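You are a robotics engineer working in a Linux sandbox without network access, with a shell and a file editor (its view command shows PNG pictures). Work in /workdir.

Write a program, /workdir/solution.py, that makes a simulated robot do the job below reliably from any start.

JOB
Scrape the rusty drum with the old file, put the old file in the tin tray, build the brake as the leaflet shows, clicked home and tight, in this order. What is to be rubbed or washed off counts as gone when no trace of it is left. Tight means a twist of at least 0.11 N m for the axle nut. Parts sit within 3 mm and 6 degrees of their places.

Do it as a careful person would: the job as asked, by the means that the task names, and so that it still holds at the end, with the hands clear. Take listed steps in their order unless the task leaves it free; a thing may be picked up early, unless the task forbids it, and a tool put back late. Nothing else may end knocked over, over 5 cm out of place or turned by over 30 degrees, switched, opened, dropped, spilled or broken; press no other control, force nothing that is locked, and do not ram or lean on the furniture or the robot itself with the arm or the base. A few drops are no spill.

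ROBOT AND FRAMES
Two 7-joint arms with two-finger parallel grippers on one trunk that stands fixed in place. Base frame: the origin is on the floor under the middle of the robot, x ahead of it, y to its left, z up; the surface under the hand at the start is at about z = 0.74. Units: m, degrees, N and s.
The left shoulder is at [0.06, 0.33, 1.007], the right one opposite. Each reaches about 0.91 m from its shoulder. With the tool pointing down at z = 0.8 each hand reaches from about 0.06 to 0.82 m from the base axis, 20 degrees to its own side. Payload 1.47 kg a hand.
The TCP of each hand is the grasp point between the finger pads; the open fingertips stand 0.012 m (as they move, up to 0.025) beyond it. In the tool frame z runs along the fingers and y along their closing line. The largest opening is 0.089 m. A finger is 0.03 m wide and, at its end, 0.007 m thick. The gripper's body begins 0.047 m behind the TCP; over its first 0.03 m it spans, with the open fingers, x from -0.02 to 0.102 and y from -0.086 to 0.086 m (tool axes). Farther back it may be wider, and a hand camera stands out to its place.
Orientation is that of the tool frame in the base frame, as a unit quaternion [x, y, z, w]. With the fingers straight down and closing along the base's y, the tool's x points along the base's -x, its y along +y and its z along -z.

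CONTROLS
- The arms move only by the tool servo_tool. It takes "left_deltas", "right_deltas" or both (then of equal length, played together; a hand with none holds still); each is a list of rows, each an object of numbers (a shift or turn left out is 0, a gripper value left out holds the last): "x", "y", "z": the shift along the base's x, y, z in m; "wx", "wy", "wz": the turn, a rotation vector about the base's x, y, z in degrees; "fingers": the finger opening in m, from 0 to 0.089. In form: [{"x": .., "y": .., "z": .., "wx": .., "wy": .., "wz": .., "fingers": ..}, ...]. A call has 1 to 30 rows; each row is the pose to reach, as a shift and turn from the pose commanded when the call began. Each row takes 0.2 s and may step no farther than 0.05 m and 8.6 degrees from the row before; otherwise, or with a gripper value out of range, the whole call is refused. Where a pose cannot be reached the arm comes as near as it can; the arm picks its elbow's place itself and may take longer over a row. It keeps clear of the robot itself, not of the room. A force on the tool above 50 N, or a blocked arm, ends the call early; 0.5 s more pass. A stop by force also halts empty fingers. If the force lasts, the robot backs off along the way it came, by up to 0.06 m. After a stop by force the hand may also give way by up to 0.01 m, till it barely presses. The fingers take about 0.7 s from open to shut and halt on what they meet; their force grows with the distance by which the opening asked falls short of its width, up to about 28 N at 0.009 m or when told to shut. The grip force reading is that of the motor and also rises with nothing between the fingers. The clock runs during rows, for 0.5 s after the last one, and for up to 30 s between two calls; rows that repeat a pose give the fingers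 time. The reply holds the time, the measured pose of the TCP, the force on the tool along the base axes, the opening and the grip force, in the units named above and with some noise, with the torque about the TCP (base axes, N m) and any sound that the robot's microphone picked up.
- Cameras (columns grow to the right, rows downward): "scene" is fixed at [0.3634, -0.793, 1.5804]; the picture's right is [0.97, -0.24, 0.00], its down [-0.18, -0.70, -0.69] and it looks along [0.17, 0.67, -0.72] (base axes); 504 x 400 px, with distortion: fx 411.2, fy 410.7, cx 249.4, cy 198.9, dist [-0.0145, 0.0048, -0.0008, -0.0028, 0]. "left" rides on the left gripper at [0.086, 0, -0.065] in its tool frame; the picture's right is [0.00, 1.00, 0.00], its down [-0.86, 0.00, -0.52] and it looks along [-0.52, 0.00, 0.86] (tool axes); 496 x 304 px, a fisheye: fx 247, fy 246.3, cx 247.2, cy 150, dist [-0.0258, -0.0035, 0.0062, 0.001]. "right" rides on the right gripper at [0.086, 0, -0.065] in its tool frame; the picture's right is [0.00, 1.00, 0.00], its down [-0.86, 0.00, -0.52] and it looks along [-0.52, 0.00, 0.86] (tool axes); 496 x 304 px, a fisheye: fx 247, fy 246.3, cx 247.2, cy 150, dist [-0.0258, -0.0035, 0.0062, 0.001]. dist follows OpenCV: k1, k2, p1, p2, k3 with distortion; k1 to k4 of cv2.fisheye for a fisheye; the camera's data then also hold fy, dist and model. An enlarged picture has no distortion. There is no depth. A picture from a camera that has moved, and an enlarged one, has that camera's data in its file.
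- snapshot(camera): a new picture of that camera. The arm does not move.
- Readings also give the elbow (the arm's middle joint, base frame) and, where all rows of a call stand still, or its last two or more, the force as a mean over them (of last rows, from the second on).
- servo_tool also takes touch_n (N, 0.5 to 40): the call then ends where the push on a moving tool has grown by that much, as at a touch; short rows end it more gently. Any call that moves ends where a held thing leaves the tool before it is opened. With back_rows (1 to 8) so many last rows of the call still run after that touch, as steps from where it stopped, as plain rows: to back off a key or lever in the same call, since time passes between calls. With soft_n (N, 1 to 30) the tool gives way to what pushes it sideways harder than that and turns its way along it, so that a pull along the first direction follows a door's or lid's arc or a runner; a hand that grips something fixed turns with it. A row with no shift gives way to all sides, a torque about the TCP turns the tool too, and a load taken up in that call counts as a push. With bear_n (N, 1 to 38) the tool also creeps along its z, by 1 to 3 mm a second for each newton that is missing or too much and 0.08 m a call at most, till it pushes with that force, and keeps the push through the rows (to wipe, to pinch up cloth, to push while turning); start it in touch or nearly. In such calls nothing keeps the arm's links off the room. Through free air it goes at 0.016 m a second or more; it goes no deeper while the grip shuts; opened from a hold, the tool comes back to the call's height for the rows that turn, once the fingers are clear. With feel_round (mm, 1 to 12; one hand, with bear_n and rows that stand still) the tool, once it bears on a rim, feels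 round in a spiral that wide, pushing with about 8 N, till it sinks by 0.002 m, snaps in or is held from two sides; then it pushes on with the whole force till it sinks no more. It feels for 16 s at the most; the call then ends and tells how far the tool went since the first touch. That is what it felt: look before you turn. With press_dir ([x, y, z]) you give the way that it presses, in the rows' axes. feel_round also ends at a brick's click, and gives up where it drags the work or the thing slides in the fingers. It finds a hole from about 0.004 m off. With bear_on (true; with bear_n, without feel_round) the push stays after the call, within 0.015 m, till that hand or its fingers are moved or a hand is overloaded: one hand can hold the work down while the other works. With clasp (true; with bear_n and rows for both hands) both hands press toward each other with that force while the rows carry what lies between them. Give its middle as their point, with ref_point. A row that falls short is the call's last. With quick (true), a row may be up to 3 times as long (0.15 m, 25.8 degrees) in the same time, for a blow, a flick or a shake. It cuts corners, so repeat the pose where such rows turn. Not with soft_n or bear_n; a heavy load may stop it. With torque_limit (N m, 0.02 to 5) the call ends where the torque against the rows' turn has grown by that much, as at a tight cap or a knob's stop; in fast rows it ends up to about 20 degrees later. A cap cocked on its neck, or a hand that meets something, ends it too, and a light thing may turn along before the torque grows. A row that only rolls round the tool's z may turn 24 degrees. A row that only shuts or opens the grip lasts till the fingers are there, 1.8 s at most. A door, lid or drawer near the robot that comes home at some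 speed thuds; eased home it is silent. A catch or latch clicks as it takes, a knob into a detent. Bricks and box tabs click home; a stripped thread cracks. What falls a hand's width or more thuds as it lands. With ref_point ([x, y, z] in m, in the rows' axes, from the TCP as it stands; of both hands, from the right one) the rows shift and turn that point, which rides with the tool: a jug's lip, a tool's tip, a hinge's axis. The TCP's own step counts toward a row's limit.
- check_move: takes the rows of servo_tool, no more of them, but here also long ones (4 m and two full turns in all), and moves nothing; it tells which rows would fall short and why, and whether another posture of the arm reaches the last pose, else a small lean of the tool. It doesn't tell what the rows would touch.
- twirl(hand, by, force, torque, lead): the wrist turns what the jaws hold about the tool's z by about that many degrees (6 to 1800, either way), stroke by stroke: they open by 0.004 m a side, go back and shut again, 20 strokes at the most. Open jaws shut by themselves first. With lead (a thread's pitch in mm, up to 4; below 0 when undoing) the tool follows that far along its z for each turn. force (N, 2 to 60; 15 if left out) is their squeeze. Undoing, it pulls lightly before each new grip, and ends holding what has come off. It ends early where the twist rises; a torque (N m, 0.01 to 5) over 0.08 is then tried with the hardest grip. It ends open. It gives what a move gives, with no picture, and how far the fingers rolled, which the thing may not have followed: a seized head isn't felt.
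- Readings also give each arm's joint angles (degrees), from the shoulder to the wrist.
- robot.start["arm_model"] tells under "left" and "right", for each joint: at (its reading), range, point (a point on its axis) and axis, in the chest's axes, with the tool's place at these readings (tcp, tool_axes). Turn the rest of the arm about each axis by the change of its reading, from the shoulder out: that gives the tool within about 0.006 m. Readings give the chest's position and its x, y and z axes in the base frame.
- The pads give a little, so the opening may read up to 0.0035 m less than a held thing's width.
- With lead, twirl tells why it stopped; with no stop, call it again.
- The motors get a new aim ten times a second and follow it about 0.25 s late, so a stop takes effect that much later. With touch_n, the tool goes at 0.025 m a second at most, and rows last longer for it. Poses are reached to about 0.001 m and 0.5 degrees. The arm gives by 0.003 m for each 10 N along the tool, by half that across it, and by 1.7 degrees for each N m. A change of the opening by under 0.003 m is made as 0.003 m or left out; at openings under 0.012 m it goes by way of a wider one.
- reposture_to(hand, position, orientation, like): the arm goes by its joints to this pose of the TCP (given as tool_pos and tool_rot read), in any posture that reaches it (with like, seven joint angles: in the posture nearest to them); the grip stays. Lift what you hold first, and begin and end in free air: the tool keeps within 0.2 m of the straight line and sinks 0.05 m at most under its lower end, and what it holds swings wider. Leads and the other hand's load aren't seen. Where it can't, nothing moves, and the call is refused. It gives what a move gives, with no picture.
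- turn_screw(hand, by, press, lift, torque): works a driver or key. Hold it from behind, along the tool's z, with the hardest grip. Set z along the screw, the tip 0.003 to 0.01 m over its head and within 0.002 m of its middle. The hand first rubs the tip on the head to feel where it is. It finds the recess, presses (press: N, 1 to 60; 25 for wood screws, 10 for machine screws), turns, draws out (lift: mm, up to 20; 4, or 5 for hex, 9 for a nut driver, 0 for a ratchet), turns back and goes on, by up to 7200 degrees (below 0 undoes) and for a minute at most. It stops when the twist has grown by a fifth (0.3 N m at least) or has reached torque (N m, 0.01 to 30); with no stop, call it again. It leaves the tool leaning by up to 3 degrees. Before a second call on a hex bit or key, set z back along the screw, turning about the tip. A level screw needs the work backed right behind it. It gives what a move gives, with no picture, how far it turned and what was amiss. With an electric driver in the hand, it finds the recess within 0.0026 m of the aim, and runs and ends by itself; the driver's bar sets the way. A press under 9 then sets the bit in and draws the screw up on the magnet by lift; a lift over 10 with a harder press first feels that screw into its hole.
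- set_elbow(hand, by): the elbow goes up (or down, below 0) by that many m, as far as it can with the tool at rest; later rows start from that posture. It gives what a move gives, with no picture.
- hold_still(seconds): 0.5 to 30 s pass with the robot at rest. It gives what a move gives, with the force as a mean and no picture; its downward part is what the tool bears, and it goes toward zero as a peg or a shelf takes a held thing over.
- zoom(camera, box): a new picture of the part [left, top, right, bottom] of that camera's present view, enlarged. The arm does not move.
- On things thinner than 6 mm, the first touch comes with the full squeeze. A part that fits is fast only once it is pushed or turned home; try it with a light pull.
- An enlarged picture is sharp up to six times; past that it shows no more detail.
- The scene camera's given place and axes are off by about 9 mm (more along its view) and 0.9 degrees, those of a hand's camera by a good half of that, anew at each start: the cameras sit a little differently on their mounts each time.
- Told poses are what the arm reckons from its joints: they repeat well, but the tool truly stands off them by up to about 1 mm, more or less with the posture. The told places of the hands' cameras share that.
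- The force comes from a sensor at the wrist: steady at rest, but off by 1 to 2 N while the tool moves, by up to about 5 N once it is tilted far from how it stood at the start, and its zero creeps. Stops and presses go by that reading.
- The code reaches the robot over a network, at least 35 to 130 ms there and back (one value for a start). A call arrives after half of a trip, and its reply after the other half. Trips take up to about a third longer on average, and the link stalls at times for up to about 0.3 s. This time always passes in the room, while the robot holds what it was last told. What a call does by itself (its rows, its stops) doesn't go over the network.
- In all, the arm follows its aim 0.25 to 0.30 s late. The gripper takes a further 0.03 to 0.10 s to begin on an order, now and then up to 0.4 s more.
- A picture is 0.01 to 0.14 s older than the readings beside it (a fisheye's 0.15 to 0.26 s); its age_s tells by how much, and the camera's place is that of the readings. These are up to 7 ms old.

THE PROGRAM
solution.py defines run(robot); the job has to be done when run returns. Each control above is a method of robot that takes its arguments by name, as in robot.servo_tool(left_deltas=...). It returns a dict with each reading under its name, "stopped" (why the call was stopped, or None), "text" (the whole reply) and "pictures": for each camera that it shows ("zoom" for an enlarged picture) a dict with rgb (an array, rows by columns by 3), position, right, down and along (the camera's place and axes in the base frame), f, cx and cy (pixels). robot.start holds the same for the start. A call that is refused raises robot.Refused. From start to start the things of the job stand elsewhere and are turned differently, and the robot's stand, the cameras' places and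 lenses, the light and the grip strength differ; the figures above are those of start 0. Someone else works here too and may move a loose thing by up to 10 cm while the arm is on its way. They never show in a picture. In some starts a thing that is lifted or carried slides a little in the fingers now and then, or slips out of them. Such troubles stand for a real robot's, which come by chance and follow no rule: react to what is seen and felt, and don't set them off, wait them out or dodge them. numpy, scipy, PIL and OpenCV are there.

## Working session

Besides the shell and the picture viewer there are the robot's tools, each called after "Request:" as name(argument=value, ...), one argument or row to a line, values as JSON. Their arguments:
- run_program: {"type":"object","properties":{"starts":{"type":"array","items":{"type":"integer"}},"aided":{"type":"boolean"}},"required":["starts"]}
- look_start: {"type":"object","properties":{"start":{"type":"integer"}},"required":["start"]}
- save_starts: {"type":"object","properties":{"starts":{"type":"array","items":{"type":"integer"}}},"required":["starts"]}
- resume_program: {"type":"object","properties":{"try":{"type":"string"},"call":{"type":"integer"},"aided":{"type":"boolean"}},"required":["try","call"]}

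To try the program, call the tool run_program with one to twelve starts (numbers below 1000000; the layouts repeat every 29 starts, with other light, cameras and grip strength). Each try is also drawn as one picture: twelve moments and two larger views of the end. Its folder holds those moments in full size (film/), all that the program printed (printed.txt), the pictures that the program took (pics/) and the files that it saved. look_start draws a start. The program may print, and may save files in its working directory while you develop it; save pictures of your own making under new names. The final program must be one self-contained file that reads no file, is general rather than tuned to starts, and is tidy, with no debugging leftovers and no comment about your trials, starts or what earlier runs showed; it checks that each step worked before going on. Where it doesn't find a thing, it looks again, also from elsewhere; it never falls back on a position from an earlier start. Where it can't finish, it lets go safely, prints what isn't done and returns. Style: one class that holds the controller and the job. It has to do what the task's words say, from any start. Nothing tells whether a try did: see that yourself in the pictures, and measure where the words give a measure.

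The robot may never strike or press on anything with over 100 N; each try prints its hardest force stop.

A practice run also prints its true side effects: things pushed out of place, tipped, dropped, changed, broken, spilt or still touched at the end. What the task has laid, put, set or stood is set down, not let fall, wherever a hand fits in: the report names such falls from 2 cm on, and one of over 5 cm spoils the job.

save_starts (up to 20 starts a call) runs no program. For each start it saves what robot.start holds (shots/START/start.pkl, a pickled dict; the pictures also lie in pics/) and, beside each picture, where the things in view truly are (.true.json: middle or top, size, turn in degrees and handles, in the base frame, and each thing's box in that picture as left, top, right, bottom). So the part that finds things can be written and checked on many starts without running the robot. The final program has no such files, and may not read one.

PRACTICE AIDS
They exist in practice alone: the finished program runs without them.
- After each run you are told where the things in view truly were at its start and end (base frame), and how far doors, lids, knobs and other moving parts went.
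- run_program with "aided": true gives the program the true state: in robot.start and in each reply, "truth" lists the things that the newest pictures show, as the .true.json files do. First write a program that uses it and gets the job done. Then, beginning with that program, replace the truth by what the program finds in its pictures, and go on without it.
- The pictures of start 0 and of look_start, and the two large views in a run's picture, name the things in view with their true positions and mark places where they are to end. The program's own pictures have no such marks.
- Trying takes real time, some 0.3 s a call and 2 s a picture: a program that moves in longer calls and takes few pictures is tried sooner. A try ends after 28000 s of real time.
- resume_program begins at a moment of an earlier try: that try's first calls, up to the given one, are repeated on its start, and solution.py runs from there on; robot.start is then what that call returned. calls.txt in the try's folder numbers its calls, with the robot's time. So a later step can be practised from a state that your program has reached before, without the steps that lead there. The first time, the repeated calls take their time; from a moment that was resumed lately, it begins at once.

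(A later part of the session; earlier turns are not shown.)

```bash
cd /workdir && cat src/60_handling.py
```

```text
    # ------------------------------------------------------------ handling parts
    # A grip is the tool's pose in a thing's axes; a load's "held" is its pose in the tool's axes.

    def span(self, thing):
        """Lowest and highest level of a thing."""
        heights = apply(thing["pose"], self.shapes[thing["kind"]]["skin"])[:, 2]
        return heights.min(), heights.max()

    def holds(self, hand):
        grasps = self.grasps(self.load[hand]["kind"])
        return max(grasps["least"] - 5.5, 1.2) < self.width(hand) < grasps["width"] + 2.5

    def check_hold(self, hand):
        if not self.holds(hand):
            raise Surprise("the " + self.load[hand]["kind"] + " is not held")

    def reach(self, hand, tool):
        """Goes the last bit to a grasp, minding touches, and backs off if the fingers meet something early."""
        start = self.tool(hand)
        self.move(hand, tool, touch_n=4)
        if norm((self.tool(hand) - tool)[:3, 3]) > 3.5:
            self.move(hand, start)
            raise Surprise("the fingers met something")

    def close_on(self, hand, thing, grip, tool):
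        """Shuts the fingers on a thing that was planned to be taken with this grip and tool pose."""
        self.fingers(hand, 0)
        thing["held"] = shift(apply(inv(self.tool(hand)), tool[:3, 3]) * [1, 0, 1]) @ inv(grip)
        self.load[hand] = thing

    def let_go(self, hand, spare=5):
        thing, self.load[hand] = self.load[hand], None
        thing["pose"] = self.tool(hand) @ thing["held"]
        self.fingers(hand, opened(self.grasps(thing["kind"])["width"], spare))

    def pick(self, hand, thing, grip, tool):
        """Takes a thing with this grip; a last look from just above corrects the tool pose."""
        width = self.grasps(thing["kind"])["width"]
        height = max(18, self.span(thing)[1] + 8 - apply(tool, corners_of(hand_boxes(width)[:1]))[:, 2].min())
        self.park(OTHER[hand])
        self.fingers(hand, opened(width))
        self.travel(hand, lifted(tool, height))
        pose, borne = self.glance(hand, thing, (2, 2, 0.3, 0.01, 0.01, 2))
        if borne is not None and borne < 0.5:
            self.forget(thing)
            raise Surprise("the " + thing["kind"] + " is not where it was")
        tool, thing["pose"] = placed(tool, apply(pose @ inv(thing["pose"]), tool[:3, 3])), pose
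        self.align(hand, lifted(tool, height))
        self.reach(hand, tool)
        self.close_on(hand, thing, grip, tool)
        self.follow({hand: between(self.aim[hand], lifted(self.aim[hand], 30), 15)}, touch_n=10)
        self.check_hold(hand)

    def check_load(self, hand):
        """Looks how the load truly sits between the fingers; it may have slid or swung."""
        thing = self.load[hand]
        twisted = 6 * (thing["kind"] == "shoe")
        for span, swings, limits in ((3, (0, 0, 0), (1.5, 0.4, 1, 0.5, 4, 0.5)),
                                     (12, (0, 20, twisted), (8, 0.4, 8, 0.5 + twisted / 2, 15, 0.5 + twisted))):
            self.check_hold(hand)
            thing["pose"] = self.tool(hand) @ thing["held"]
            pose, borne = self.glance(hand, thing, limits, self.tool(hand), span, swings)
            if borne is None:
                return
            if borne > 0.5:
                thing["held"] = inv(self.tool(hand)) @ pose
                return

    def set_down(self, hand, release, rest):
        """Lets the load go at this pose, or where it first touches, and looks how it came to rest."""
        thing = self.load[hand]
        self.travel(hand, lifted(release @ inv(thing["held"]), 25))
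        self.check_load(hand)
        self.move(hand, lifted(release @ inv(thing["held"]), 8))
        self.move(hand, lifted(release @ inv(thing["held"]), -4), touch_n=2)
        self.let_go(hand, 9)
        self.rise(hand, 45)
        thing.update(pose=rest, doubtful=False)
        if not self.examine(thing, 12):
            self.forget(thing)
            raise Surprise("the " + thing["kind"] + " did not stay where it was put")

    def stages(self, thing, *hands):
        """Ways to set a part down within reach of these hands: cost, pose at which it is let go, pose in which it comes to rest."""
        tilt, kind = angle(thing["pose"][:3, 2], Z), thing["kind"]
        ways = [(0, 0, 0)]
        if kind == "spring":
            ways = [(12, max(tilt, 90), max(tilt, 90))]
        elif tilt > 45 and kind == "shoe":
            ways += [(12, 90, 90)]
        elif tilt > 45 and kind != "file":
            ways = [(0, 0, 0), (0.6, 20, 0), (0.6, -20, 0), (7, 90, 90), (7.5, 105, 90), (12, tilt, tilt)]
            ways += [(1.5, 40, 0), (1.5, -40, 0)] * (kind in ("bearing", "retainer", "nut"))
        spots = self.plate[:3, 3] + grid(np.arange(-230, 151, 10), np.arange(-60, 481, 10), [0])
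        spots[:, 2] = self.ground(spots)
        spots = spots[norm((spots - self.plate[:3, 3])[:, :2]) > 150]
        shoulders, others = [self.arm[hand]["shoulder"] for hand in hands], KDTree(self.obstacles(thing)[::2, :2])
        awkward = np.max([((norm((spots - shoulder)[:, :2]) - 510) / 90) ** 2 for shoulder in shoulders], 0)
        inward = heading(shoulders[0] - spots.mean(0))
        for cost, release, rest in ways:
            for yaw in range(0, 360, 45) if kind in LONG else (0, 60, -60):
                poses = [turn((inward + yaw) * Z) @ turn(a * Y) for a in (release, rest)]
                skins = [apply(pose, self.shapes[kind]["skin"]) for pose in poses]
                bases = [np.r_[skin[:, :2].mean(0), skin[:, 2].min()] for skin in skins]
                footprint = np.unique(np.round((skins[1] - bases[1])[:, :2] / 8), axis=0) * 8
                free = others.query(spots[:, None, :2] + footprint, distance_upper_bound=60)[0].min(1).clip(1, 60)
                rating = np.where(free > 11, awkward + 60 / free, np.inf)
                if np.isfinite(rating.min()):
                    yield (cost + 0.3 * rating.min(),
                           *(shift(spots[rating.argmin()] - base) @ pose for base, pose in zip(bases, poses)))

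    def put_aside(self, hand):
        """Sets the load down on a free spot."""
        thing = self.load[hand]
        grasps, points = self.grasps(thing["kind"]), self.obstacles(thing)
        ways = [(cost, release @ spin, rest) for cost, release, rest in self.stages(thing, hand) for spin in grasps["spins"]]
        paths = [[lifted(release @ inv(thing["held"]), height) for height in (3, 30)] for _, release, _ in ways]
        best = self.choose("set the " + thing["kind"] + " down", hand, paths, np.array([way[0] for way in ways]),
                           hand_boxes(opened(grasps["width"])), points)
        self.set_down(hand, *ways[best][1:])

    def put_finger(self, thing, point, lean, way=np.zeros(3)):
        """Sets shut fingertips on a point of a thing, so that they can go on along the way.

        Gives the hand, the force that it felt in free air and the height from which it came.
        """
        points, options = self.obstacles(thing), []
        for hand, arm in self.arm.items():
            outward, angles = heading(point - arm["shoulder"]), grid(np.arange(-lean, lean + 1, 7), np.arange(-150, 151, 15))
            tools = np.array([placed(turn(tilt * compass(outward - 90)) @ downward(outward + yaw), point)
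                              @ shift(0, 0, -fingertip(0)) for tilt, yaw in angles])
            paths = [[lifted(tool, 30), tool, shift(way) @ tool] for tool in tools]
            options += [(cost, hand, tools[i]) for cost, i in islice(self.easiest(
                hand, paths, np.abs(angles[:, 0]) / 4 + 10 * np.abs(tools[:, 2, 0]), hand_boxes(0), points), 1)]
        if not options:
            raise Trouble("the " + thing["kind"] + " cannot be reached")
        _, hand, tool = min(options, key=lambda option: option[0])
        height = max(10, (points[norm((points - point)[:, :2]) < 12, 2] - point[2]).max(initial=0) + 5)
        self.park(OTHER[hand])
        self.fingers(hand, 0)
        self.travel(hand, lifted(tool, height))
        self.align(hand, lifted(tool, height))
        free = self.force(hand)
        self.move(hand, lifted(tool, -3), touch_n=3)
        return hand, free, height

    def slide(self, thing):
        """Draws a part that cannot be grasped to where it has more room and is easier to reach."""
        skin, (centre, _) = apply(thing["pose"], self.shapes[thing["kind"]]["skin"]), self.ball(thing)
        point = skin[np.argmax(skin[:, 2] - norm((skin - centre)[:, :2]) / 3)]
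        points = self.obstacles(thing)
        others = KDTree(points[points[:, 2] < point[2] + 60, :2])

        def rating(way):
            gaps = [others.query(skin[::3, :2] + k * way[:2])[0].min() for k in np.linspace(0, 1, 12)]
            stretch = min(abs(norm((centre + way - arm["shoulder"])[:2]) - 490) for arm in self.arm.values())
            inside = apply(inv(self.plate), centre + way)[0] > BENCH[0, 0] + 50
            return (stretch / 130) ** 2 + 60 / (gaps[-1] + 1) + 30 * (min(gaps) < min(gaps[0] - 1, 4)) + 90 * (not inside)

        way = min((length * compass(bearing) for length, bearing in grid((25, 50, 80), np.arange(0, 360, 15))), key=rating)
        hand, free, _ = self.put_finger(thing, point, 49, way)
        self.press(hand, 4, 0.8)
        self.follow({hand: between(self.aim[hand], shift(way) @ self.aim[hand], 4)}, bear_n=4, press_dir=[0, 0, -1])
        self.unload(hand, free)
        self.rise(hand, 45)
        thing["pose"] = shift(way) @ thing["pose"]
        if not self.examine(thing, 14):
            self.forget(thing)
            raise Surprise("the " + thing["kind"] + " is not where it was drawn")

    def meeting(self, grips):
        """Where in the air a part is best passed between hands that hold it with these grips."""
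        left, right = grips["left"][:3, 2], grips["right"][:3, 2]
        across = unit(right - left) if norm(right - left) > 0.1 else grips["left"][:3, 0]
        own = inv(frame(across, left + right + 0.01 * grips["left"][:3, 0]))
        poses = np.array([shift(x, y, self.table + 230) @ turn(yaw * Z) @ turn(tilt * Y) @ frame(Y, -Z) @ own
                          for x, y, yaw, tilt in grid(self.plate[0, 3] + [-170, -130], (-60, 0, 60), (-40, -20, 0, 20, 40),
                                                      np.arange(-180, 180, 20))])
        cost = sum(strain(self.arm[hand], poses @ grip) for hand, grip in grips.items())
        for i in np.argsort(cost)[:12]:
            if np.isfinite(cost[i]) and all(posture(self.arm[hand], drawn_back(poses[i] @ grip, back)) is not None
                                            for hand, grip in grips.items() for back in (0, 130)):
                return cost[i], poses[i]
        return np.inf, None

    def ranked(self, kind, end, count=60):
        """The best grasps under these options, as (cost, grip, tool pose)."""
        grasps, (bound, work_out), found = self.grasps(kind), end, []
        for index in np.argsort(grasps["cost"] + bound)[:min(6 * count, np.isfinite(bound).sum())]:
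            cost, tool = work_out(index)
            if tool is not None:
                found.append((cost + grasps["cost"][index], grasps["tool"][index], tool))
        return sorted(found, key=lambda option: option[0])[:count]

    def passing(self, kind, giver, gives, takes):
        """The cheapest pair of ranked grasps that lets the giver pass a part to the other hand, and where."""
        wide, best = opened(self.grasps(kind)["width"]), (np.inf, None, None, None)
        for give, take in sorted(((g, t) for g in gives for t in takes), key=lambda pair: pair[0][0] + pair[1][0]):
            cost = give[0] + take[0]
            if cost + 2.5 > best[0]:
                break
            if all(hands_apart(drawn_back(give[1], one), wide, drawn_back(take[1], other), wide) > 4
                   for one, other in ((0, 0), (0, 20), (20, 0), (0, 50), (50, 0))):
                more, pose = self.meeting({giver: give[1], OTHER[giver]: take[1]})
                if cost + more < best[0]:
                    best = cost + more, give, take, pose
        return best

    def hand_over(self, giver, grip, pose):
        """Passes the giver's load, held at this pose, to the other hand, which takes it with this grip."""
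        taker, thing, tool = OTHER[giver], self.load[giver], pose @ grip
        wide = opened(self.grasps(thing["kind"])["width"])
        self.travel(giver, pose @ inv(thing["held"]))
        self.check_load(giver)
        self.align(giver, pose @ inv(thing["held"]))
        self.fingers(taker, wide)
        self.travel(taker, drawn_back(tool, 130))
        self.check_hold(giver)
        self.align(taker, drawn_back(tool, 40))
        self.reach(taker, tool)
        self.load[giver] = None
        self.close_on(taker, thing, grip, tool)
        self.fingers(giver, wide)
        self.follow({giver: between(self.aim[giver], drawn_back(self.aim[giver], 110), 20)})
        self.park(giver)
        self.check_hold(taker)

    def plans(self, thing, goal):
        """Ways to get a part to its goal: cost, the first hand, its grip and tool pose, and what comes then."""
        kind, points, best = thing["kind"], self.obstacles(thing), np.inf
        takes = {hand: self.options(hand, kind, thing["pose"], points, 9) for hand in self.arm}
        puts = {hand: self.options(hand, kind, goal, points, 5) for hand in self.arm}
        for bound, _ in puts.values():
            bound[~self.grasps(kind)["final"]] = np.inf
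        hands = [hand for hand in self.arm if np.isfinite(takes[hand][0]).any()]
        last = min(self.arm, key=lambda hand: puts[hand][0].min() + 2 * (hand not in hands))
        for hand in hands if not thing.get("doubtful") else ():
            cost, grip, tools = self.cheapest(kind, takes[hand], puts[hand])
            if grip is not None:
                best = min(best, cost)
                yield cost, hand, grip, tools[0], dict(place=tools[1] @ inv(grip))
        for extra, release, rest, hand in sorted(((*stage, hand) for hand in hands for stage in self.stages(thing, hand, last)),
                                                 key=lambda stage: stage[0]):
            if extra + 3.5 > best:
                break
            cost, grip, tools = self.cheapest(kind, takes[hand], self.options(hand, kind, release, points, 5))
            if grip is not None and 0.3 * cost + extra + 3 < best:
                after = min(self.cheapest(kind, self.options(then, kind, rest, points, 9), puts[then])[0] for then in self.arm)
                best = min(best, cost := 0.3 * cost + extra + 1.5 + min(after, 25))
                yield cost, hand, grip, tools[0], dict(release=tools[1] @ inv(grip), rest=rest)
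        for hand in hands if best > 9 else ():
            cost, give, take, pose = self.passing(kind, hand, self.ranked(kind, takes[hand]), self.ranked(kind, puts[OTHER[hand]]))
            if pose is not None:
                yield cost + 2, hand, *give[1:], dict(meeting=pose, grip=take[1], place=take[2] @ inv(take[1]))

    def fetch(self, kind, goal):
        """Gets a loose part into a hand with a grip that suits the goal; gives the hand and the part's pose there."""
        for _ in range(7):
            loose = [thing for thing in self.all(kind) if not thing.get("fixed")]
            astray = [thing for thing in loose if norm((self.ball(thing)[0] - goal[:3, 3])[:2]) < 170
                      and self.span(thing)[1] > self.plate[2, 3]]
            plans = [(thing, *plan) for thing in astray or loose for plan in self.plans(thing, goal)]
            if not plans:
                if not self.examine(thing := (astray or loose)[0], 12):
                    self.forget(thing)
                    raise Surprise("the " + kind + " is not where it was")
                if not any(self.plans(thing, goal)):
                    self.slide(thing)
                continue
            thing, _, hand, grip, tool, then = min(plans, key=lambda plan: plan[1])
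            self.pick(hand, thing, grip, tool)
            if "release" in then:
                self.set_down(hand, **then)
                continue
            if "meeting" in then:
                self.hand_over(hand, then["grip"], then["meeting"])
                hand = OTHER[hand]
            return hand, then["place"]
        raise Trouble("the " + kind + " could not be taken the right way")
```

```bash
cd /workdir && cat src/00_head.py src/10_geom.py src/20_shapes.py
```

```text
"""Scrape the rusty drum, put the file in the tin tray and build the drum brake.

Lengths are in mm and angles in degrees; a pose is a 4 x 4 matrix.
"""

from contextlib import suppress
from functools import cache
from itertools import islice

import cv2
import numpy as np
from scipy.ndimage import median_filter
from scipy.optimize import least_squares
from scipy.spatial import KDTree
from scipy.spatial.transform import Rotation


# ---------------------------------------------------------------- geometry

X, Y, Z = np.eye(3)


def unit(v):
    v = np.asarray(v, float)
    return v / np.maximum(np.linalg.norm(v, axis=-1, keepdims=True), 1e-12)


def norm(v):
    return np.linalg.norm(v, axis=-1)


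def compass(degrees):
    """Level unit vectors with these headings."""
    a = np.radians(degrees)
    return np.stack([np.cos(a), np.sin(a), 0 * a], -1)


def heading(v):
    return np.degrees(np.arctan2(v[..., 1], v[..., 0]))


def angle(a, b):
    return np.degrees(np.arccos(np.clip((unit(a) * unit(b)).sum(-1), -1, 1)))


def wrap(degrees, period=360):
    return (degrees + period / 2) % period - period / 2


def shift(*xyz):
    """Pose (4 x 4, mm) that only shifts."""
    pose = np.eye(4)
    pose[:3, 3] = np.hstack(xyz)
    return pose


def turn(rotvec, about=(0, 0, 0)):
    """Pose that turns by a rotation vector (degrees) about a point."""
    pose = np.eye(4)
    pose[:3, :3] = cv2.Rodrigues(np.radians(np.asarray(rotvec, float)))[0]
    pose[:3, 3] = about - pose[:3, :3] @ about
    return pose


def frame(z, x=X, origin=(0, 0, 0)):
    """Pose with this z axis and its x axis as near to x as it can be."""
    z = unit(z)
    y = np.cross(z, x)
    y = unit(y if norm(y) > 1e-6 else np.cross(z, np.roll(x, 1)))
    pose = shift(origin)
    pose[:3, :3] = np.stack([np.cross(y, z), y, z], 1)
    return pose


def placed(pose, origin):
    """The same orientation at another place."""
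    return shift(origin - pose[:3, 3]) @ pose


def inv(pose):
    back = np.eye(4)
    back[:3, :3] = pose[:3, :3].T
    back[:3, 3] = -pose[:3, 3] @ pose[:3, :3]
    return back


def apply(pose, points):
    return np.asarray(points, float) @ pose[:3, :3].T + pose[:3, 3]


def twist(a, b):
    """Rotation vector (degrees, base axes) that takes pose a to pose b."""
    return Rotation.from_matrix(b[:3, :3] @ a[:3, :3].T).as_rotvec(degrees=True)


def nudged(pose, step):
    """Pose shifted by step[:3] and turned by step[3:], both in its own axes."""
    return pose @ shift(step[:3]) @ turn(step[3:6])


def grid(*axes):
    return np.stack(np.meshgrid(*axes, indexing="ij"), -1).reshape(-1, len(axes)).astype(float)


def spaced(low, high, step):
    return np.linspace(low, high, max(2, int(np.ceil((high - low) / step)) + 1))


def downward(yaw, pitch=0, roll=0):
    """Fingers down, camera toward yaw; pitch tips the fingers toward the camera's side."""
    return turn(yaw * Z) @ turn(-pitch * Y) @ turn((180 + roll) * X)


# ---------------------------------------------------------------- shapes
# A shape is a dict of lists: "solids" (inside tests), "edges" (point, tangent),
# "walls" (round faces, whose outline depends on the eye) and "skin" (surface points).


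def ring(centre, radius, step, span=180):
    count = max(10, int(np.radians(2 * span) * radius / step))
    out = compass((np.arange(count) + 0.5) * 2 * span / count - span)
    return dict(edges=[np.hstack([centre + radius * out, np.cross(Z, out)])])


def line(a, b, step):
    a, b = np.array(a, float), np.array(b, float)
    count = max(1, round(norm(b - a) / step))
    along = (np.arange(count)[:, None] + 0.5) / count
    return dict(edges=[np.hstack([a + (b - a) * along, np.tile(unit(b - a), (count, 1))])])


def join(*shapes):
    return {key: sum((s.get(key, []) for s in shapes), []) for key in ("solids", "edges", "walls", "skin")}


def moved(pose, shape):
    shape, back = join(shape), inv(pose)
    return dict(
        solids=[lambda p, inside=inside: inside(apply(back, p)) for inside in shape["solids"]],
        edges=[np.hstack([apply(pose, e[:, :3]), e[:, 3:] @ pose[:3, :3].T]) for e in shape["edges"]],
        walls=[(pose @ own, *rest) for own, *rest in shape["walls"]],
        skin=[apply(pose, s) for s in shape["skin"]])


def lathe(profile, step, span=180, creases=None):
    """Solid made by turning a closed (radius, height) profile about z, by span to either side."""
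    corners = np.array(profile, float)
    low, cell = corners.min(0) - 0.3, 0.1
    section = np.zeros(((corners.max(0) + 0.4 - low) / cell).astype(int)[::-1], np.uint8)
    cv2.fillPoly(section, [np.round((corners - low) / cell).astype(np.int32)], 1)

    def inside(p):
        col = np.clip((np.hypot(p[..., 0], p[..., 1]) - low[0]) / cell + 0.5, 0, section.shape[1] - 1)
        row = np.clip((p[..., 2] - low[1]) / cell + 0.5, 0, section.shape[0] - 1)
        hit = section[row.astype(int), col.astype(int)] > 0
        return hit if span == 180 else hit & (np.abs(heading(p)) < span)

    pieces = [dict(solids=[inside])]
    for i, (a, b) in enumerate(zip(corners, np.roll(corners, -1, 0))):
        if a[0] > 0 and (creases is None or i in creases):
            pieces.append(ring(a[1] * Z, a[0], step, span))
        if b[1] - a[1] > step / 2 and a[0] > 0:
            pieces.append(dict(walls=[(np.eye(4), a, b, span, round((b[1] - a[1]) / step + 0.01))]))
        if span < 180:
            pieces += [line(a[0] * out + a[1] * Z, b[0] * out + b[1] * Z, step)
                       for out in compass(np.array([-span, span]))]
        for along in spaced(0, norm(b - a), 3)[:-1]:
            radius, height = a + unit(b - a) * along
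            pieces.append(dict(skin=[ring(height * Z, radius, 3, span)["edges"][0][:, :3]]))
    return join(*pieces)


def tube(inner, outer, bottom, top, step, **more):
    return lathe([(inner, bottom), (outer, bottom), (outer, top), (inner, top)], step, **more)


def rod(a, b, radius, step, **more):
    a, b = np.array(a, float), np.array(b, float)
    return moved(frame(b - a, origin=a), tube(0, radius, 0, norm(b - a), step, **more))


def block(low, high, step):
    low, high = np.array(low, float), np.array(high, float)
    corners = grid(*zip(low, high))
    points = grid(*(spaced(a, b, max(3, step / 2)) for a, b in zip(low, high)))
    return join(dict(solids=[lambda p: ((p > low) & (p < high)).all(-1)],
                     skin=[points[((points == low) | (points == high)).any(1)]]),
                *(line(a, b, step) for a in corners for b in corners
                  if (a != b).sum() == 1 and (b >= a).all()))


def loop(x, y, height, step):
    """The edges of a level rectangle that reaches x and y to either side."""
    corners = np.array([(x, y, height), (-x, y, height), (-x, -y, height), (x, -y, height)])
    edges = [line(a, b, step)["edges"][0] for a, b in zip(corners, np.roll(corners, 1, 0))]
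    return dict(edges=edges, skin=[edge[:, :3] for edge in edges])


def blind(shape):
    """The shape as an obstacle only."""
    return dict(solids=shape["solids"], skin=shape["skin"])


def finished(*pieces):
    shape = join(*pieces)
    shape.update(edges=np.vstack([np.zeros((0, 6))] + shape["edges"]), skin=np.vstack(shape["skin"]))
    middle = shape["skin"].mean(0)
    shape.update(radius=norm(shape["skin"]).max(), middle=middle, size=norm(shape["skin"] - middle).max())
    return shape


def hidden(shape, points, eye):
    """Which points the shape hides from the eye (all in the shape's axes)."""
    far = shape["radius"] + min(norm(points).max(), 2 * shape["radius"])
    reach = np.geomspace(2.5, far + 2, int(24 + far / 5)) - 2
    ray = points[:, None] + unit(eye - points)[:, None] * reach[:, None]
    return np.any([inside(ray).any(1) for inside in shape["solids"]], 0)


def outline(shape, eye):
    """The edge samples (point, tangent) of a shape that show from the eye."""
    edges, lifts = [shape["edges"]], [0 * shape["edges"][:, :3]]
    for pose, a, b, span, count in shape["walls"]:
        own = apply(inv(pose), eye)
        slope = (b[0] - a[0]) / (b[1] - a[1])
        cosine = (a[0] + slope * (own[2] - a[1])) / max(np.hypot(*own[:2]), 1e-6)
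        if abs(cosine) > 0.9:
            continue
        for side in wrap(heading(own) + np.degrees(np.arccos(cosine)) * np.array([-1, 1])):
            if abs(side) <= span:
                out = compass(side)
                ends = apply(pose, [a[0] * out + a[1] * Z, b[0] * out + b[1] * Z])
                edges += line(*ends, norm(ends[1] - ends[0]) / count)["edges"]
                lifts.append(np.tile(0.3 * pose[:3, :3] @ out, (count, 1)))
    edges = np.vstack(edges)
    return edges[~hidden(shape, edges[:, :3] + np.vstack(lifts), eye)]


STUD = 54.5
BOARD = np.array([340.0, 210.0, 12.0])


def make_shapes():
    """The things of the job, in mm, each with z up as it sits in the finished brake."""
    both = (-1, 1)
    hexagon = 10.97 * compass(np.arange(7) * 60.0)
    boot = [(0, 18), (11, 18), (11, 20), (10.3, 22), (7.5, 22.5), (7, 25), (4, 25), (4, 27), (0, 27)]
    drum = join(lathe([(91.5, 0), (95, 0), (97.5, 5), (97.5, 10), (95, 10.5), (95, 42.5), (92, 45.5), (26, 45.5),
                       (26, 41.5), (89.5, 41.5), (89.5, 3)], 6, creases=[0, 1, 5, 6]),
                lathe([(26, 11), (26, 61), (23.5, 61.5), (23.5, 66.2), (22.8, 67), (21.4, 67), (20.2, 66), (20.2, 61),
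                       (13.4, 61), (13.4, 21), (20.2, 21), (20.2, 12.5), (22, 11)], 3, creases=[0, 3, 5, 8, 9, 12]))
    stud = join(lathe([(0, 45.5), (4.8, 45.5), (4.8, 72), (4.1, 73), (0, 73)], 2, creases=[3]), ring(41 * Z, 6.5, 2))
    studs = join(*(moved(shift(STUD * out), stud) for out in compass(np.arange(4) * 90.0)))
    return dict(
        drum=finished(drum, studs), studs=finished(blind(drum), studs),
        bearing=finished(lathe([(8.7, -5), (9.7, -6), (19, -6), (19.95, -5), (19.95, 5), (19, 6), (9.7, 6), (8.7, 5)], 2.5),
                         *(ring(6 * s * Z, r, 2.5) for s in both for r in (12, 17))),
        spacer=finished(lathe([(8.8, -19), (9.8, -20), (12, -20), (12, 20), (9.8, 20), (8.8, 19)], 2)),
        coil=finished(tube(3.8, 6.2, -6.2, 6.2, 1.2)),
        retainer=finished(lathe([(2.5, -3), (3.5, -4), (8, -4), (8, 4), (3.5, 4), (2.5, 3)], 1.2)),
        nut=finished(tube(6.2, 12.7, -6, -3.6, 1.8, creases=[0, 1, 2]), tube(6.2, 9.8, -3.6, 6, 1.8, creases=[3]),
                     *(line(a + z * Z, b + z * Z, 1.8) for a, b in zip(hexagon, hexagon[1:]) for z in (-3.6, 6)),
                     *(line(a - 3.6 * Z, a + 6 * Z, 1.8) for a in hexagon[1:])),
        cap=finished(lathe([(23.5, -18), (25.6, -18), (25.6, 14), (22, 18), (0, 18), (0, 15), (23.5, 13)], 3,
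                           creases=[0, 1, 2, 3])),
        cylinder=finished(rod(-18 * Y, 18 * Y, 11, 2), block((-10, -13, -16), (10, 13, -8.5), 2),
                          *(moved(frame(s * Y), lathe(boot, 2, creases=[7])) for s in both)),
        spring=finished(rod(-35 * Y, 35 * Y, 4.6, 3, creases=[]),
                        *(rod((0, 38 * s, -4), (0, 55.9 * s, -4), 0.9, 1.5, creases=[]) for s in both),
                        *(rod((0, 55 * s, -4), (0, 55 * s, -13.7), 0.9, 1, creases=[]) for s in both)),
        shoe=finished(tube(83, 85, 0, 30, 5, span=61), tube(85, 89, 0, 30, 5, span=52, creases=[1, 2]),
                      tube(57, 83, 13.2, 16.8, 5, span=61, creases=[0, 3]),
                      *(ring((x, y * s, 16.8), r, 1.5) for s in both for x, y, r in ((55, 40, 2.6), (40, 55, 3.5))),
                      ring((69, 0, 16.8), 2.6, 1.5)),
        plate=finished(lathe([(0, -4), (101.9, -4), (101.9, 7), (99.3, 7), (99.3, 0), (0, 0)], 9, creases=[1, 2, 3, 4]),
                       lathe([(0, 0), (16, 0), (16, 12), (8.4, 12), (8.4, 73.5), (5.9, 76.2), (5.9, 93), (5, 94),
                              (0, 94)], 2.5, creases=[1, 2, 5, 7]),
                       *(moved(shift(x, y * s, 0), lathe([(0, 0), (r, 0), (r, top - 0.6 * r), (0.43 * r, top), (0, top)],
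                                                         2.5, creases=[3]))
                         for s in both for x, y, r, top in ((0, 69, 2, 37), (-55, 40, 3, 27))),
                       blind(block((53, -16, 0), (79, 16, 3.5), 3)), blind(block((-77, -77, -59), (77, 77, -40), 9))),
        board=finished(loop(*BOARD[:2] / 2, BOARD[2], 3),
                       *(blind(block((x - 4, y - 10, 12), (x + 4, y + 10, 22), 3))
                         for x, y in grid((-135, -85), (-5, 45)))),
        block=finished(block((-30, -15, 0), (30, 15, 10), 4)),
        leaflet=finished(moved(turn(30 * Y), block((0, -210, 0), (1, 210, 297), 12)),
                         blind(block((50, -210, 0), (210, 210, 80), 24))),
        file=finished(moved(frame(X, Y), lathe([(0, -125), (7, -125), (12, -118), (12, -51), (9, -33), (8, -33), (8, -21),
                                                (0, -21)], 3, creases=[1, 5, 6])),
                      block((-5, -10, -2), (125, 10, 2), 5), blind(block((-21, -6, -2), (-5, 6, 2), 5))),
        tray=finished(loop(149, 44.5, 19, 6), loop(146.5, 42, 19, 6),
                      *(blind(block((x, y, 0), (x + 2 + 296 * long, y + 89 - 87 * long, 20), 6))
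                        for x, y, long in ((-149, -44.5, 0), (147, -44.5, 0), (-149, -44.5, 1), (-149, 42.5, 1)))),
    )
```

```bash
cd /workdir && cat src/40_hand.py src/58_grasping.py
```

```text
# ---------------------------------------------------------------- hand and arm

MOUNT = frame((-0.5171, 0, 0.856), Y, (86.2, 0, -65.1))
WIDE = 89


def fingertip(opening):
    """How far the fingertips stand beyond the TCP."""
    return np.sqrt(55 ** 2 - (opening / 2 - 9) ** 2) - 30


@cache
def hand_boxes(opening):
    """The hand as boxes (low and high corner, tool axes); all but the fingers have a margin."""
    half, tip = opening / 2, fingertip(opening)
    side = [(-15, half, tip - 12, 15, half + 7, tip),
            (-15, half, tip - 44, 15, half + 12.5, tip - 12),
            (-16, half, tip - 56, 16, half + 25, tip - 37),
            (-17, half, -95, 17, 52 + 0.8 * half, tip - 52)]
    middle = [(-22, -52, -80, 22, 52, -46.5), (-39, -54, -170, 39, 54, -68), (-62, -35, -150, 0, 35, -78),
              (68, -24, -102, 114, 24, -58), (0, -18, -150, 114, 18, -85), (-55, -55, -300, 55, 55, -150)]
    mirrored = [(x0, -y1, z0, x1, -y0, z1) for x0, y0, z0, x1, y1, z1 in side]
    return np.array(side + mirrored + middle, float).reshape(-1, 2, 3)


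def corners_of(boxes):
    return boxes[:, grid((0, 1), (0, 1), (0, 1)).astype(int), np.arange(3)].reshape(-1, 3)


def box_distance(boxes, points, limit=30):
    """Least distance from points to boxes, along a box axis (below 0 inside), at most limit."""
    points = np.ascontiguousarray(points.T, np.float32)
    near = (points > boxes[:, 0].min(0)[:, None] - limit) & (points < boxes[:, 1].max(0)[:, None] + limit)
    points = points[:, near[0] & near[1] & near[2]]
    middle, half = boxes.mean(1).T.astype(np.float32), (boxes[:, 1] - boxes[:, 0]).T.astype(np.float32) / 2
    out = np.abs(points[:, None] - middle[..., None]) - half[..., None]
    return float(out.max(0).min(initial=limit))


@cache
def hand_frame(opening):
    """Points on the edges of the hand's boxes."""
    return np.vstack([line(a, b, 3 + abs(a[2]) / 20)["edges"][0][:, :3] for box in hand_boxes(opening)
                      for a in corners_of(box[None]) for b in corners_of(box[None])
                      if (a != b).sum() == 1 and (b >= a).all()])


def hands_apart(one, one_opening, other, other_opening):
    """Free distance between two hands."""
    return min(box_distance(hand_boxes(one_opening), apply(inv(one) @ other, hand_frame(other_opening)), 12),
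               box_distance(hand_boxes(other_opening), apply(inv(other) @ one, hand_frame(one_opening)), 12))


def drawn_back(tool, distance):
    return tool @ shift(-distance * Z)


def easiest_pair(ones, others, back, gap):
    """Of two lists of (cost, grip) on studs, the cheapest grips with which either hand can come and go."""
    pairs = sorted(((a + b, one, other) for a, one in ones for b, other in others), key=lambda pair: pair[0])
    return next(((cost, one, other) for cost, one, other in pairs
                 if all(hands_apart(drawn_back(one, a), 24, drawn_back(other, b), 24) > gap
                        for a, b in ((0, 0), (0, back), (back, 0)))), (np.inf, None, None))


def make_arm(model, chest):
    axes, points = unit(model["axis"]) @ chest[:3, :3].T, apply(chest, 1000 * np.array(model["point"]))
    twists = np.zeros((7, 4, 4))
    twists[:, :3, :3] = np.cross(axes[:, None], -np.eye(3))
    twists[:, :3, 3] = np.cross(points, axes)
    tool = chest @ frame(model["tool_axes"][2], model["tool_axes"][0], 1000 * np.array(model["tcp"]))
    return dict(at=np.array(model["at"]), range=np.array(model["range"]), axes=axes, points=points,
                twists=twists, squares=twists @ twists, tool=tool, shoulder=points[1])


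def forward(arm, joints):
    """The tool's pose and each joint's axis and place at these joint angles."""
    t = np.radians(joints - arm["at"])[:, None, None]
    links = np.eye(4) + np.sin(t) * arm["twists"] + (1 - np.cos(t)) * arm["squares"]
    for i in range(1, 7):
        links[i] = links[i - 1] @ links[i]
    axes = np.einsum("ijk,ik->ij", links[:, :3, :3], arm["axes"])
    points = np.einsum("ijk,ik->ij", links[:, :3, :3], arm["points"]) + links[:, :3, 3]
    return links[6] @ arm["tool"], axes, points


def wrist_turn(arm, tools):
    """How far the camera's side is turned from pointing away from the shoulder."""
    x, z = tools[..., :3, 0], tools[..., :3, 2]
    level = x + x[..., 2:] / np.maximum(1 - z[..., 2:], 1e-6) * (z - Z)
    return wrap(heading(level) - heading(tools[..., :3, 3] - 247 * z - arm["shoulder"]))


def strain(arm, tools):
    """A quick measure of how awkward poses are for the arm; infinite out of its reach."""
    z = tools[..., :3, 2]
    wrist = tools[..., :3, 3] - 247 * z - arm["shoulder"]
    stretch = norm(wrist - 76 * unit(wrist - z * (wrist * z).sum(-1, keepdims=True)))
    lean = angle(z, -Z)
    cost = (lean / 40) ** 2 + (np.maximum(stretch - 605, 0) / 30) ** 2 + (np.maximum(280 - stretch, 0) / 60) ** 2
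    cost += (wrist_turn(arm, tools) / 170) ** 4
    return np.where((stretch < 644) & (stretch > 170) & (lean < 100), cost, np.inf)


def posture(arm, tool, margin=10):
    """Joint angles with the elbow up that reach the pose, well within their ranges, or None."""
    if not np.isfinite(strain(arm, tool)):
        return None
    facing = heading(tool[:3, 3] - 247 * tool[:3, 2] - arm["shoulder"])
    joints = np.array([np.sign(arm["axes"][0, 2]) * facing, 15, 0, 85, 0, 70,
                       np.sign(arm["axes"][6, 2]) * wrist_turn(arm, tool)])
    for i in range(28):
        now, axes, points = forward(arm, joints)
        miss = np.r_[(tool[:3, 3] - now[:3, 3]) / 300, cv2.Rodrigues(tool[:3, :3] @ now[:3, :3].T)[0][:, 0]]
        if i > 12 and norm(miss) < 1e-3:
            joints[6] = wrap(joints[6])
            inside = (joints > arm["range"][:, 0] + margin) & (joints < arm["range"][:, 1] - margin)
            return joints if inside.all() else None
        slopes = np.vstack([np.cross(axes, now[:3, 3] - points).T / 300, axes.T])
        back = slopes.T @ np.linalg.inv(slopes @ slopes.T + 5e-4 * np.eye(6))
        relax = -0.5 * np.radians(joints) * [0, 0, 1, 0, 1, 0, 0] * (i < 10)
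        step = np.degrees(back @ (miss - slopes @ relax) + relax)
        joints = joints + step * min(1, 25 / (np.abs(step).max() + 1e-9))
    return None


def halts(arm, begin, end):
    """Joint angles at which to halt between two postures, the last being the end.

    The robot only goes evenly by its joints as long as that keeps the tool near the straight line.
    """
    way = np.array([forward(arm, joints)[0][:3, 3] for joints in np.linspace(begin, end, 9)])
    chord = np.linspace(way[0], way[-1], 9)
    if norm(way - chord).max() < 130 and way[:, 2].min() > chord[:, 2].min() - 30:
        return [end]
    return halts(arm, begin, (begin + end) / 2) + halts(arm, (begin + end) / 2, end)


def between(a, b, step=45, swing=8):
    """Poses on the straight way from a to b, the last being b."""
    way, spin = b[:3, 3] - a[:3, 3], twist(a, b)
    count = max(1, int(np.ceil(max(norm(way) / step, norm(spin) / swing))))
    return [placed(turn(spin * k) @ a, a[:3, 3] + way * k) for k in np.arange(1, count + 1) / count]


def lifted(pose, height):
    return shift(height * Z) @ pose


# ---------------------------------------------------------------- grasps

LONG, ROUND = ("shoe", "spring", "file"), ("bearing", "spacer", "coil", "retainer", "cap")


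def symmetries(kind):
    """The turns that leave a part looking the same."""
    step = dict(nut=60, cylinder=180, spring=180, shoe=360, file=360).get(kind, 15)
    flips = (0,) if kind in ("nut", "cap", "cylinder", "spring") else (0, 180)
    return np.array([turn(flip * X, 15 * Z * (kind == "shoe")) @ turn(spin * Z)
                     for flip in flips for spin in range(0, 360, step)])


def pinches(kind):
    """Where a part can be pinched: frame (y along the closing line), width, pad contact (x, z) and its worth."""
    down = downward(0)

    def upright(low, high):
        return grid([0], spaced(low, high, 0.7))

    if kind == "shoe":
        rim = [(turn(a * Z) @ shift(85.4, 0, 23.5) @ downward(side), 7.3,
                grid(1.49 * np.sign(side) * (spaced(-61, 61, 1.3) - a), spaced(-6, 6, 1)))
               for a in (-56, -52, -45, -30, -15, 0, 15, 30, 45, 52, 56) for side in (90, -90)]
        return rim + [(turn(a * Z) @ frame(X, side, (68, 0, 15)), 3.6, grid(spaced(-40, 40, 2), spaced(-11, 11, 1)))
                      for a in (-20, 0, 20) for side in (Y, -Y)]
    if kind == "spring":
        return [(turn(a * Y) @ shift(0, y, 0) @ downward(90), 9.6, grid(spaced(-35, 35, 2) - y, (-1, 0, 1)))
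                for a in np.arange(0, 360, 7.5) for y in (0, -20, 20, -30, 30) + (-10, 10) * int(a == 0)]
    if kind == "file":
        return [(turn(roll * X) @ shift(x, 0, 0) @ downward(side), width,
                 grid(spaced(*ends, 2) - x, (-1.5, 0, 1.5)) * [np.cos(np.radians(side)), 1])
                for places, rolls, width, ends in (((12, 27, 42, 60), [0], 20, (-5, 125)),
                                                   ((-67, -90), (0, 45, 90, 135), 24, (-118, -51)))
                for x, roll, side in grid(places, rolls, (0, 180))]
    if kind == "cylinder":
        return [(down, 54, grid(spaced(-2.5, 2.5, 1), spaced(-2.5, 2.5, 1)))]
    width, contact = dict(bearing=(40, upright(-5, 5)), spacer=(24, upright(-20, 20)), coil=(13.3, upright(-6.5, 6.5)),
                          retainer=(16, upright(-4, 4)), cap=(51.5, upright(-14, 18)),
                          nut=(19, grid(spaced(-5, 5, 1), spaced(-6, 3.4, 0.7))))[kind]
    return [(down, width, contact)] + [(down, 25.4, upright(3.6, 6))] * (kind == "nut")


def make_grasps(kind, shape):
    """Tool poses in the part's axes that hold it well, with their costs, and its width in the fingers."""
    tools, costs, widths = [], [], []
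    reach, slack = dict(spacer=20, cap=18).get(kind, 6), dict(shoe=5).get(kind, 1.6)
    for base, width, contact in pinches(kind):
        tip = fingertip(width)
        contact = np.c_[contact[:, 0], 0 * contact[:, 0], contact[:, 1]]
        pitches = np.arange(-180, 180, 10) if kind in ("cylinder", "nut", "cap") else \
            np.arange(-50, 51, 10) if kind in LONG else np.arange(-90, 91, 10)
        offsets = (0, -5, 5, -10, 10) if kind not in LONG else (0,)
        depths = spaced(-reach / 2, reach + 4, reach / 4)
        if kind == "spring":
            pitches, depths = (0, -8, 8, -16, 16, -24, 24, -36, 36, -50, 50), (1.6, 2.8, 3.8, 8, 16)
        for pitch, aside, depth in grid(pitches, offsets, depths):
            if kind == "spring":
                depth = (depth - 15 * np.sin(np.radians(abs(pitch)))) / np.cos(np.radians(pitch))
            tool = turn(pitch * Y) @ shift(aside, 0, depth - tip)
            x, _, z = apply(inv(tool), contact).T
            under = (np.abs(x) < 14.3) & (z < tip - 0.7) & (z > tip - 40)
            share = under.mean() * max(1, np.ptp(contact[:, 0]) / 30)
            if share < (0.2 if kind == "spring" else 0.33) or depth > reach + 4:
                continue
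            part = apply(inv(base @ tool), shape["skin"])
            if min(box_distance(hand_boxes(width + spare), part - deeper * Z, 1)
                   for spare, deeper in ((slack, 0), (9, 1.5))) < 0.1:
                continue
            tools.append(base @ tool)
            widths.append(width)
            off_centre = norm(base[:2, 3] - shape["skin"][:, :2].mean(0))
            costs.append(-np.log(min(share, 1)) + (aside / 14) ** 2 + 1 / (2 + tip - z[under].mean())
                         + (off_centre / 45) ** 2)
    tools, widths = np.array(tools), np.array(widths)
    final = dict(nut=(tools[:, 2, 2] < -0.9999) & (norm(tools[:, :2, 3]) < 0.1) & (widths == widths.min()),
                 spring=np.abs(tools[:, 2, 1]) < 0.01).get(kind, widths > 0)
    return dict(tool=tools, cost=np.array(costs), spins=symmetries(kind), final=final,
                width=widths.max(), least=widths.min())


def opened(width, spare=9):
    """An opening that leaves a part of this width free."""
    return min(max(width + spare, 13), WIDE)


def file_grip(slant=0):
    """The tool's pose on the file's handle, butt in the palm, with the file swung this much toward the camera."""
    return turn(90 * X) @ shift(-77, 0, 0) @ downward(0, 90 - slant)


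def stud_grip(out, way, side):
    """The tool's pose, pointing this way, on the drum's stud that lies toward out; side is the camera's, along z."""
    tool = drawn_back(frame(way, side * Z, STUD * out), fingertip(9) - 10)
    return lifted(tool, 48.5 - apply(tool, corners_of(hand_boxes(9)[:1]))[:, 2].min())


def roll_over():
    """The drum's pose at each degree as it is tipped over toward x, from open side up to studs up.

    Early on it is drawn back as well, so that it stays within reach of both arms.
    """
    rim, poses = np.array([(60, 0, 73), (92, 0, 46), (95, 0, 43), (97.5, 0, 10), (97.5, 0, 5), (95, 0, 0)]), [OPEN_UP]
    for _ in range(180):
        points = apply(poses[-1], rim)
        poses.append(turn(Y, points[apply(turn(Y / 2), points)[:, 2].argmin()]) @ poses[-1])
    return np.array([shift(-np.interp(tilt, (6, 38), (0, 75)) * X) @ pose for tilt, pose in enumerate(poses)])


def strokes(inner, outer, count):
    """Angles and radii of a zigzag over a sector of the drum's floor; it lingers by the hub and by the wall."""
    way = []
    for i in range(count):
        radius = np.interp((i, i + 1), (count / 7, count - count / 7), (inner, outer))
        half = (180 / len(SECTORS) + np.degrees(7 / radius)) * (-1) ** i * [1, -1]
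        way.append(np.linspace(*zip(half, radius), int(np.ptp(half) / 7.6) + 2)[1:])
    return np.vstack([[(side, inner) for side in spaced(0, 180 / len(SECTORS) + np.degrees(7 / inner), 7)], *way])


FILE_END, SECTORS = 125 * X, np.arange(6) * 60 + 30
OPEN_UP = shift(73 * Z) @ turn(180 * X)
OTHER = dict(left="right", right="left")
HEADROOM, MARGIN, LEVELS = 58, 26, np.array([0, 100, 140, 180, 215, 250, 290, 340, 390, 440])
THREAD, TIGHT = 1.5, 0.2

# ---------------------------------------------------------------- the job

# What lies about: how many of each, and the colour by which it is told from the bench.
STOCK = dict(file=(1, "odd"), shoe=(2, "odd"), spring=(2, "red"), bearing=(2, "odd"), cap=(1, "grey"),
             cylinder=(1, "odd"), spacer=(1, "dark"), coil=(2, "green"), nut=(1, "odd"), retainer=(2, "odd"))

# The leaflet's steps: the part, its pose on the backing plate and the height from which it is brought down.
STEPS = [("cylinder", shift(66, 0, 16.3), 10),
         ("shoe", turn(90 * Z), 30), ("shoe", turn(-90 * Z), 30),
         ("spring", shift(40, 0, 21), 13), ("spring", shift(-40, 0, 21), 13),
         ("coil", shift(0, 69, 23.5), 25), ("coil", shift(0, -69, 23.5), 25),
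         ("retainer", shift(0, 69, 35.3), 10), ("retainer", shift(0, -69, 35.3), 10),
         ("bearing", shift(0, 0, 18), 86), ("spacer", shift(0, 0, 44), 74),
         ("drum", shift(0, 0, 3), 0),
         ("bearing", shift(0, 0, 70.2), 34), ("nut", shift(0, 0, 82), 22), ("cap", shift(0, 0, 82), 34)]

SNAPS = ("cylinder", "spring", "retainer", "cap")

# The bench in the axes of the plate, which is bolted to it: its top, and the places that are looked over.
BENCH = np.array([(-284, -640), (400, 742)])
TILES = [(-130, 130), (-130, 450), (160, 470), (160, 200), (50, -280), (-170, -250)]
    # ------------------------------------------------------------ choosing grasps

    def options(self, hand, kind, pose, points, spare):
        """For a part at this pose: each grasp's least cost, and a function that works a grasp out."""
        arm, grasps = self.arm[hand], self.grasps(kind)
        tools = (pose @ grasps["spins"])[None] @ grasps["tool"][:, None]
        points = points[norm(points - pose[:3, 3]) < 330]
        wide = opened(grasps["width"], spare)
        boxes = hand_boxes(wide)
        corners = corners_of(boxes).T + (fingertip(grasps["width"]) - fingertip(wide)) * Z[:, None]
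        tips = (tools[..., :3, :3] @ corners[:, :8] + tools[..., :3, 3:]).swapaxes(-1, -2)
        gaps = np.minimum((tips[..., 2] - self.ground(tips)).min(-1),
                          (tools[..., 2, :3] @ corners).min(-1) + tools[..., 2, 3] - self.table)
        costs = np.where((gaps > 0.3) & (angle(tools[..., :3, 2], -Z) < 66),
                         strain(arm, tools) + np.maximum(1.3 - gaps, 0), np.inf)

        @cache
        def work_out(index):
            best = np.inf, None
            for spin in np.argsort(costs[index]):
                tool, cost = tools[index, spin], costs[index, spin]
                if cost >= best[0]:
                    break
                room = self.room(tool, boxes, points, 4, 3)
                cost += 0.12 * max(4 - room, 0) ** 2
                if room > 0.8 and cost < best[0] and np.isfinite(strain(arm, lifted(tool, 25))) \
                        and all(self.room(lifted(tool, h), boxes, points, 1) > 0.8 for h in (0.6, 8, 20, 40)) \
                        and posture(arm, tool) is not None:
                    best = cost, tool
            return best

        return costs.min(1), work_out

    def cheapest(self, kind, *ends, patience=600):
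        """The grasp that suits all these options best: cost, grip and a tool pose for each."""
        own = self.grasps(kind)["cost"]
        least, best = own + sum(bound for bound, _ in ends), (np.inf, None, None)
        for index in np.argsort(least)[:patience]:
            if least[index] >= best[0] - 0.05:
                break
            cost, tools = own[index], []
            for _, work_out in ends:
                if cost < best[0]:
                    more, tool = work_out(index)
                    cost, tools = cost + more, tools + [tool]
            if cost < best[0]:
                best = cost, self.grasps(kind)["tool"][index], tools
        return best
```

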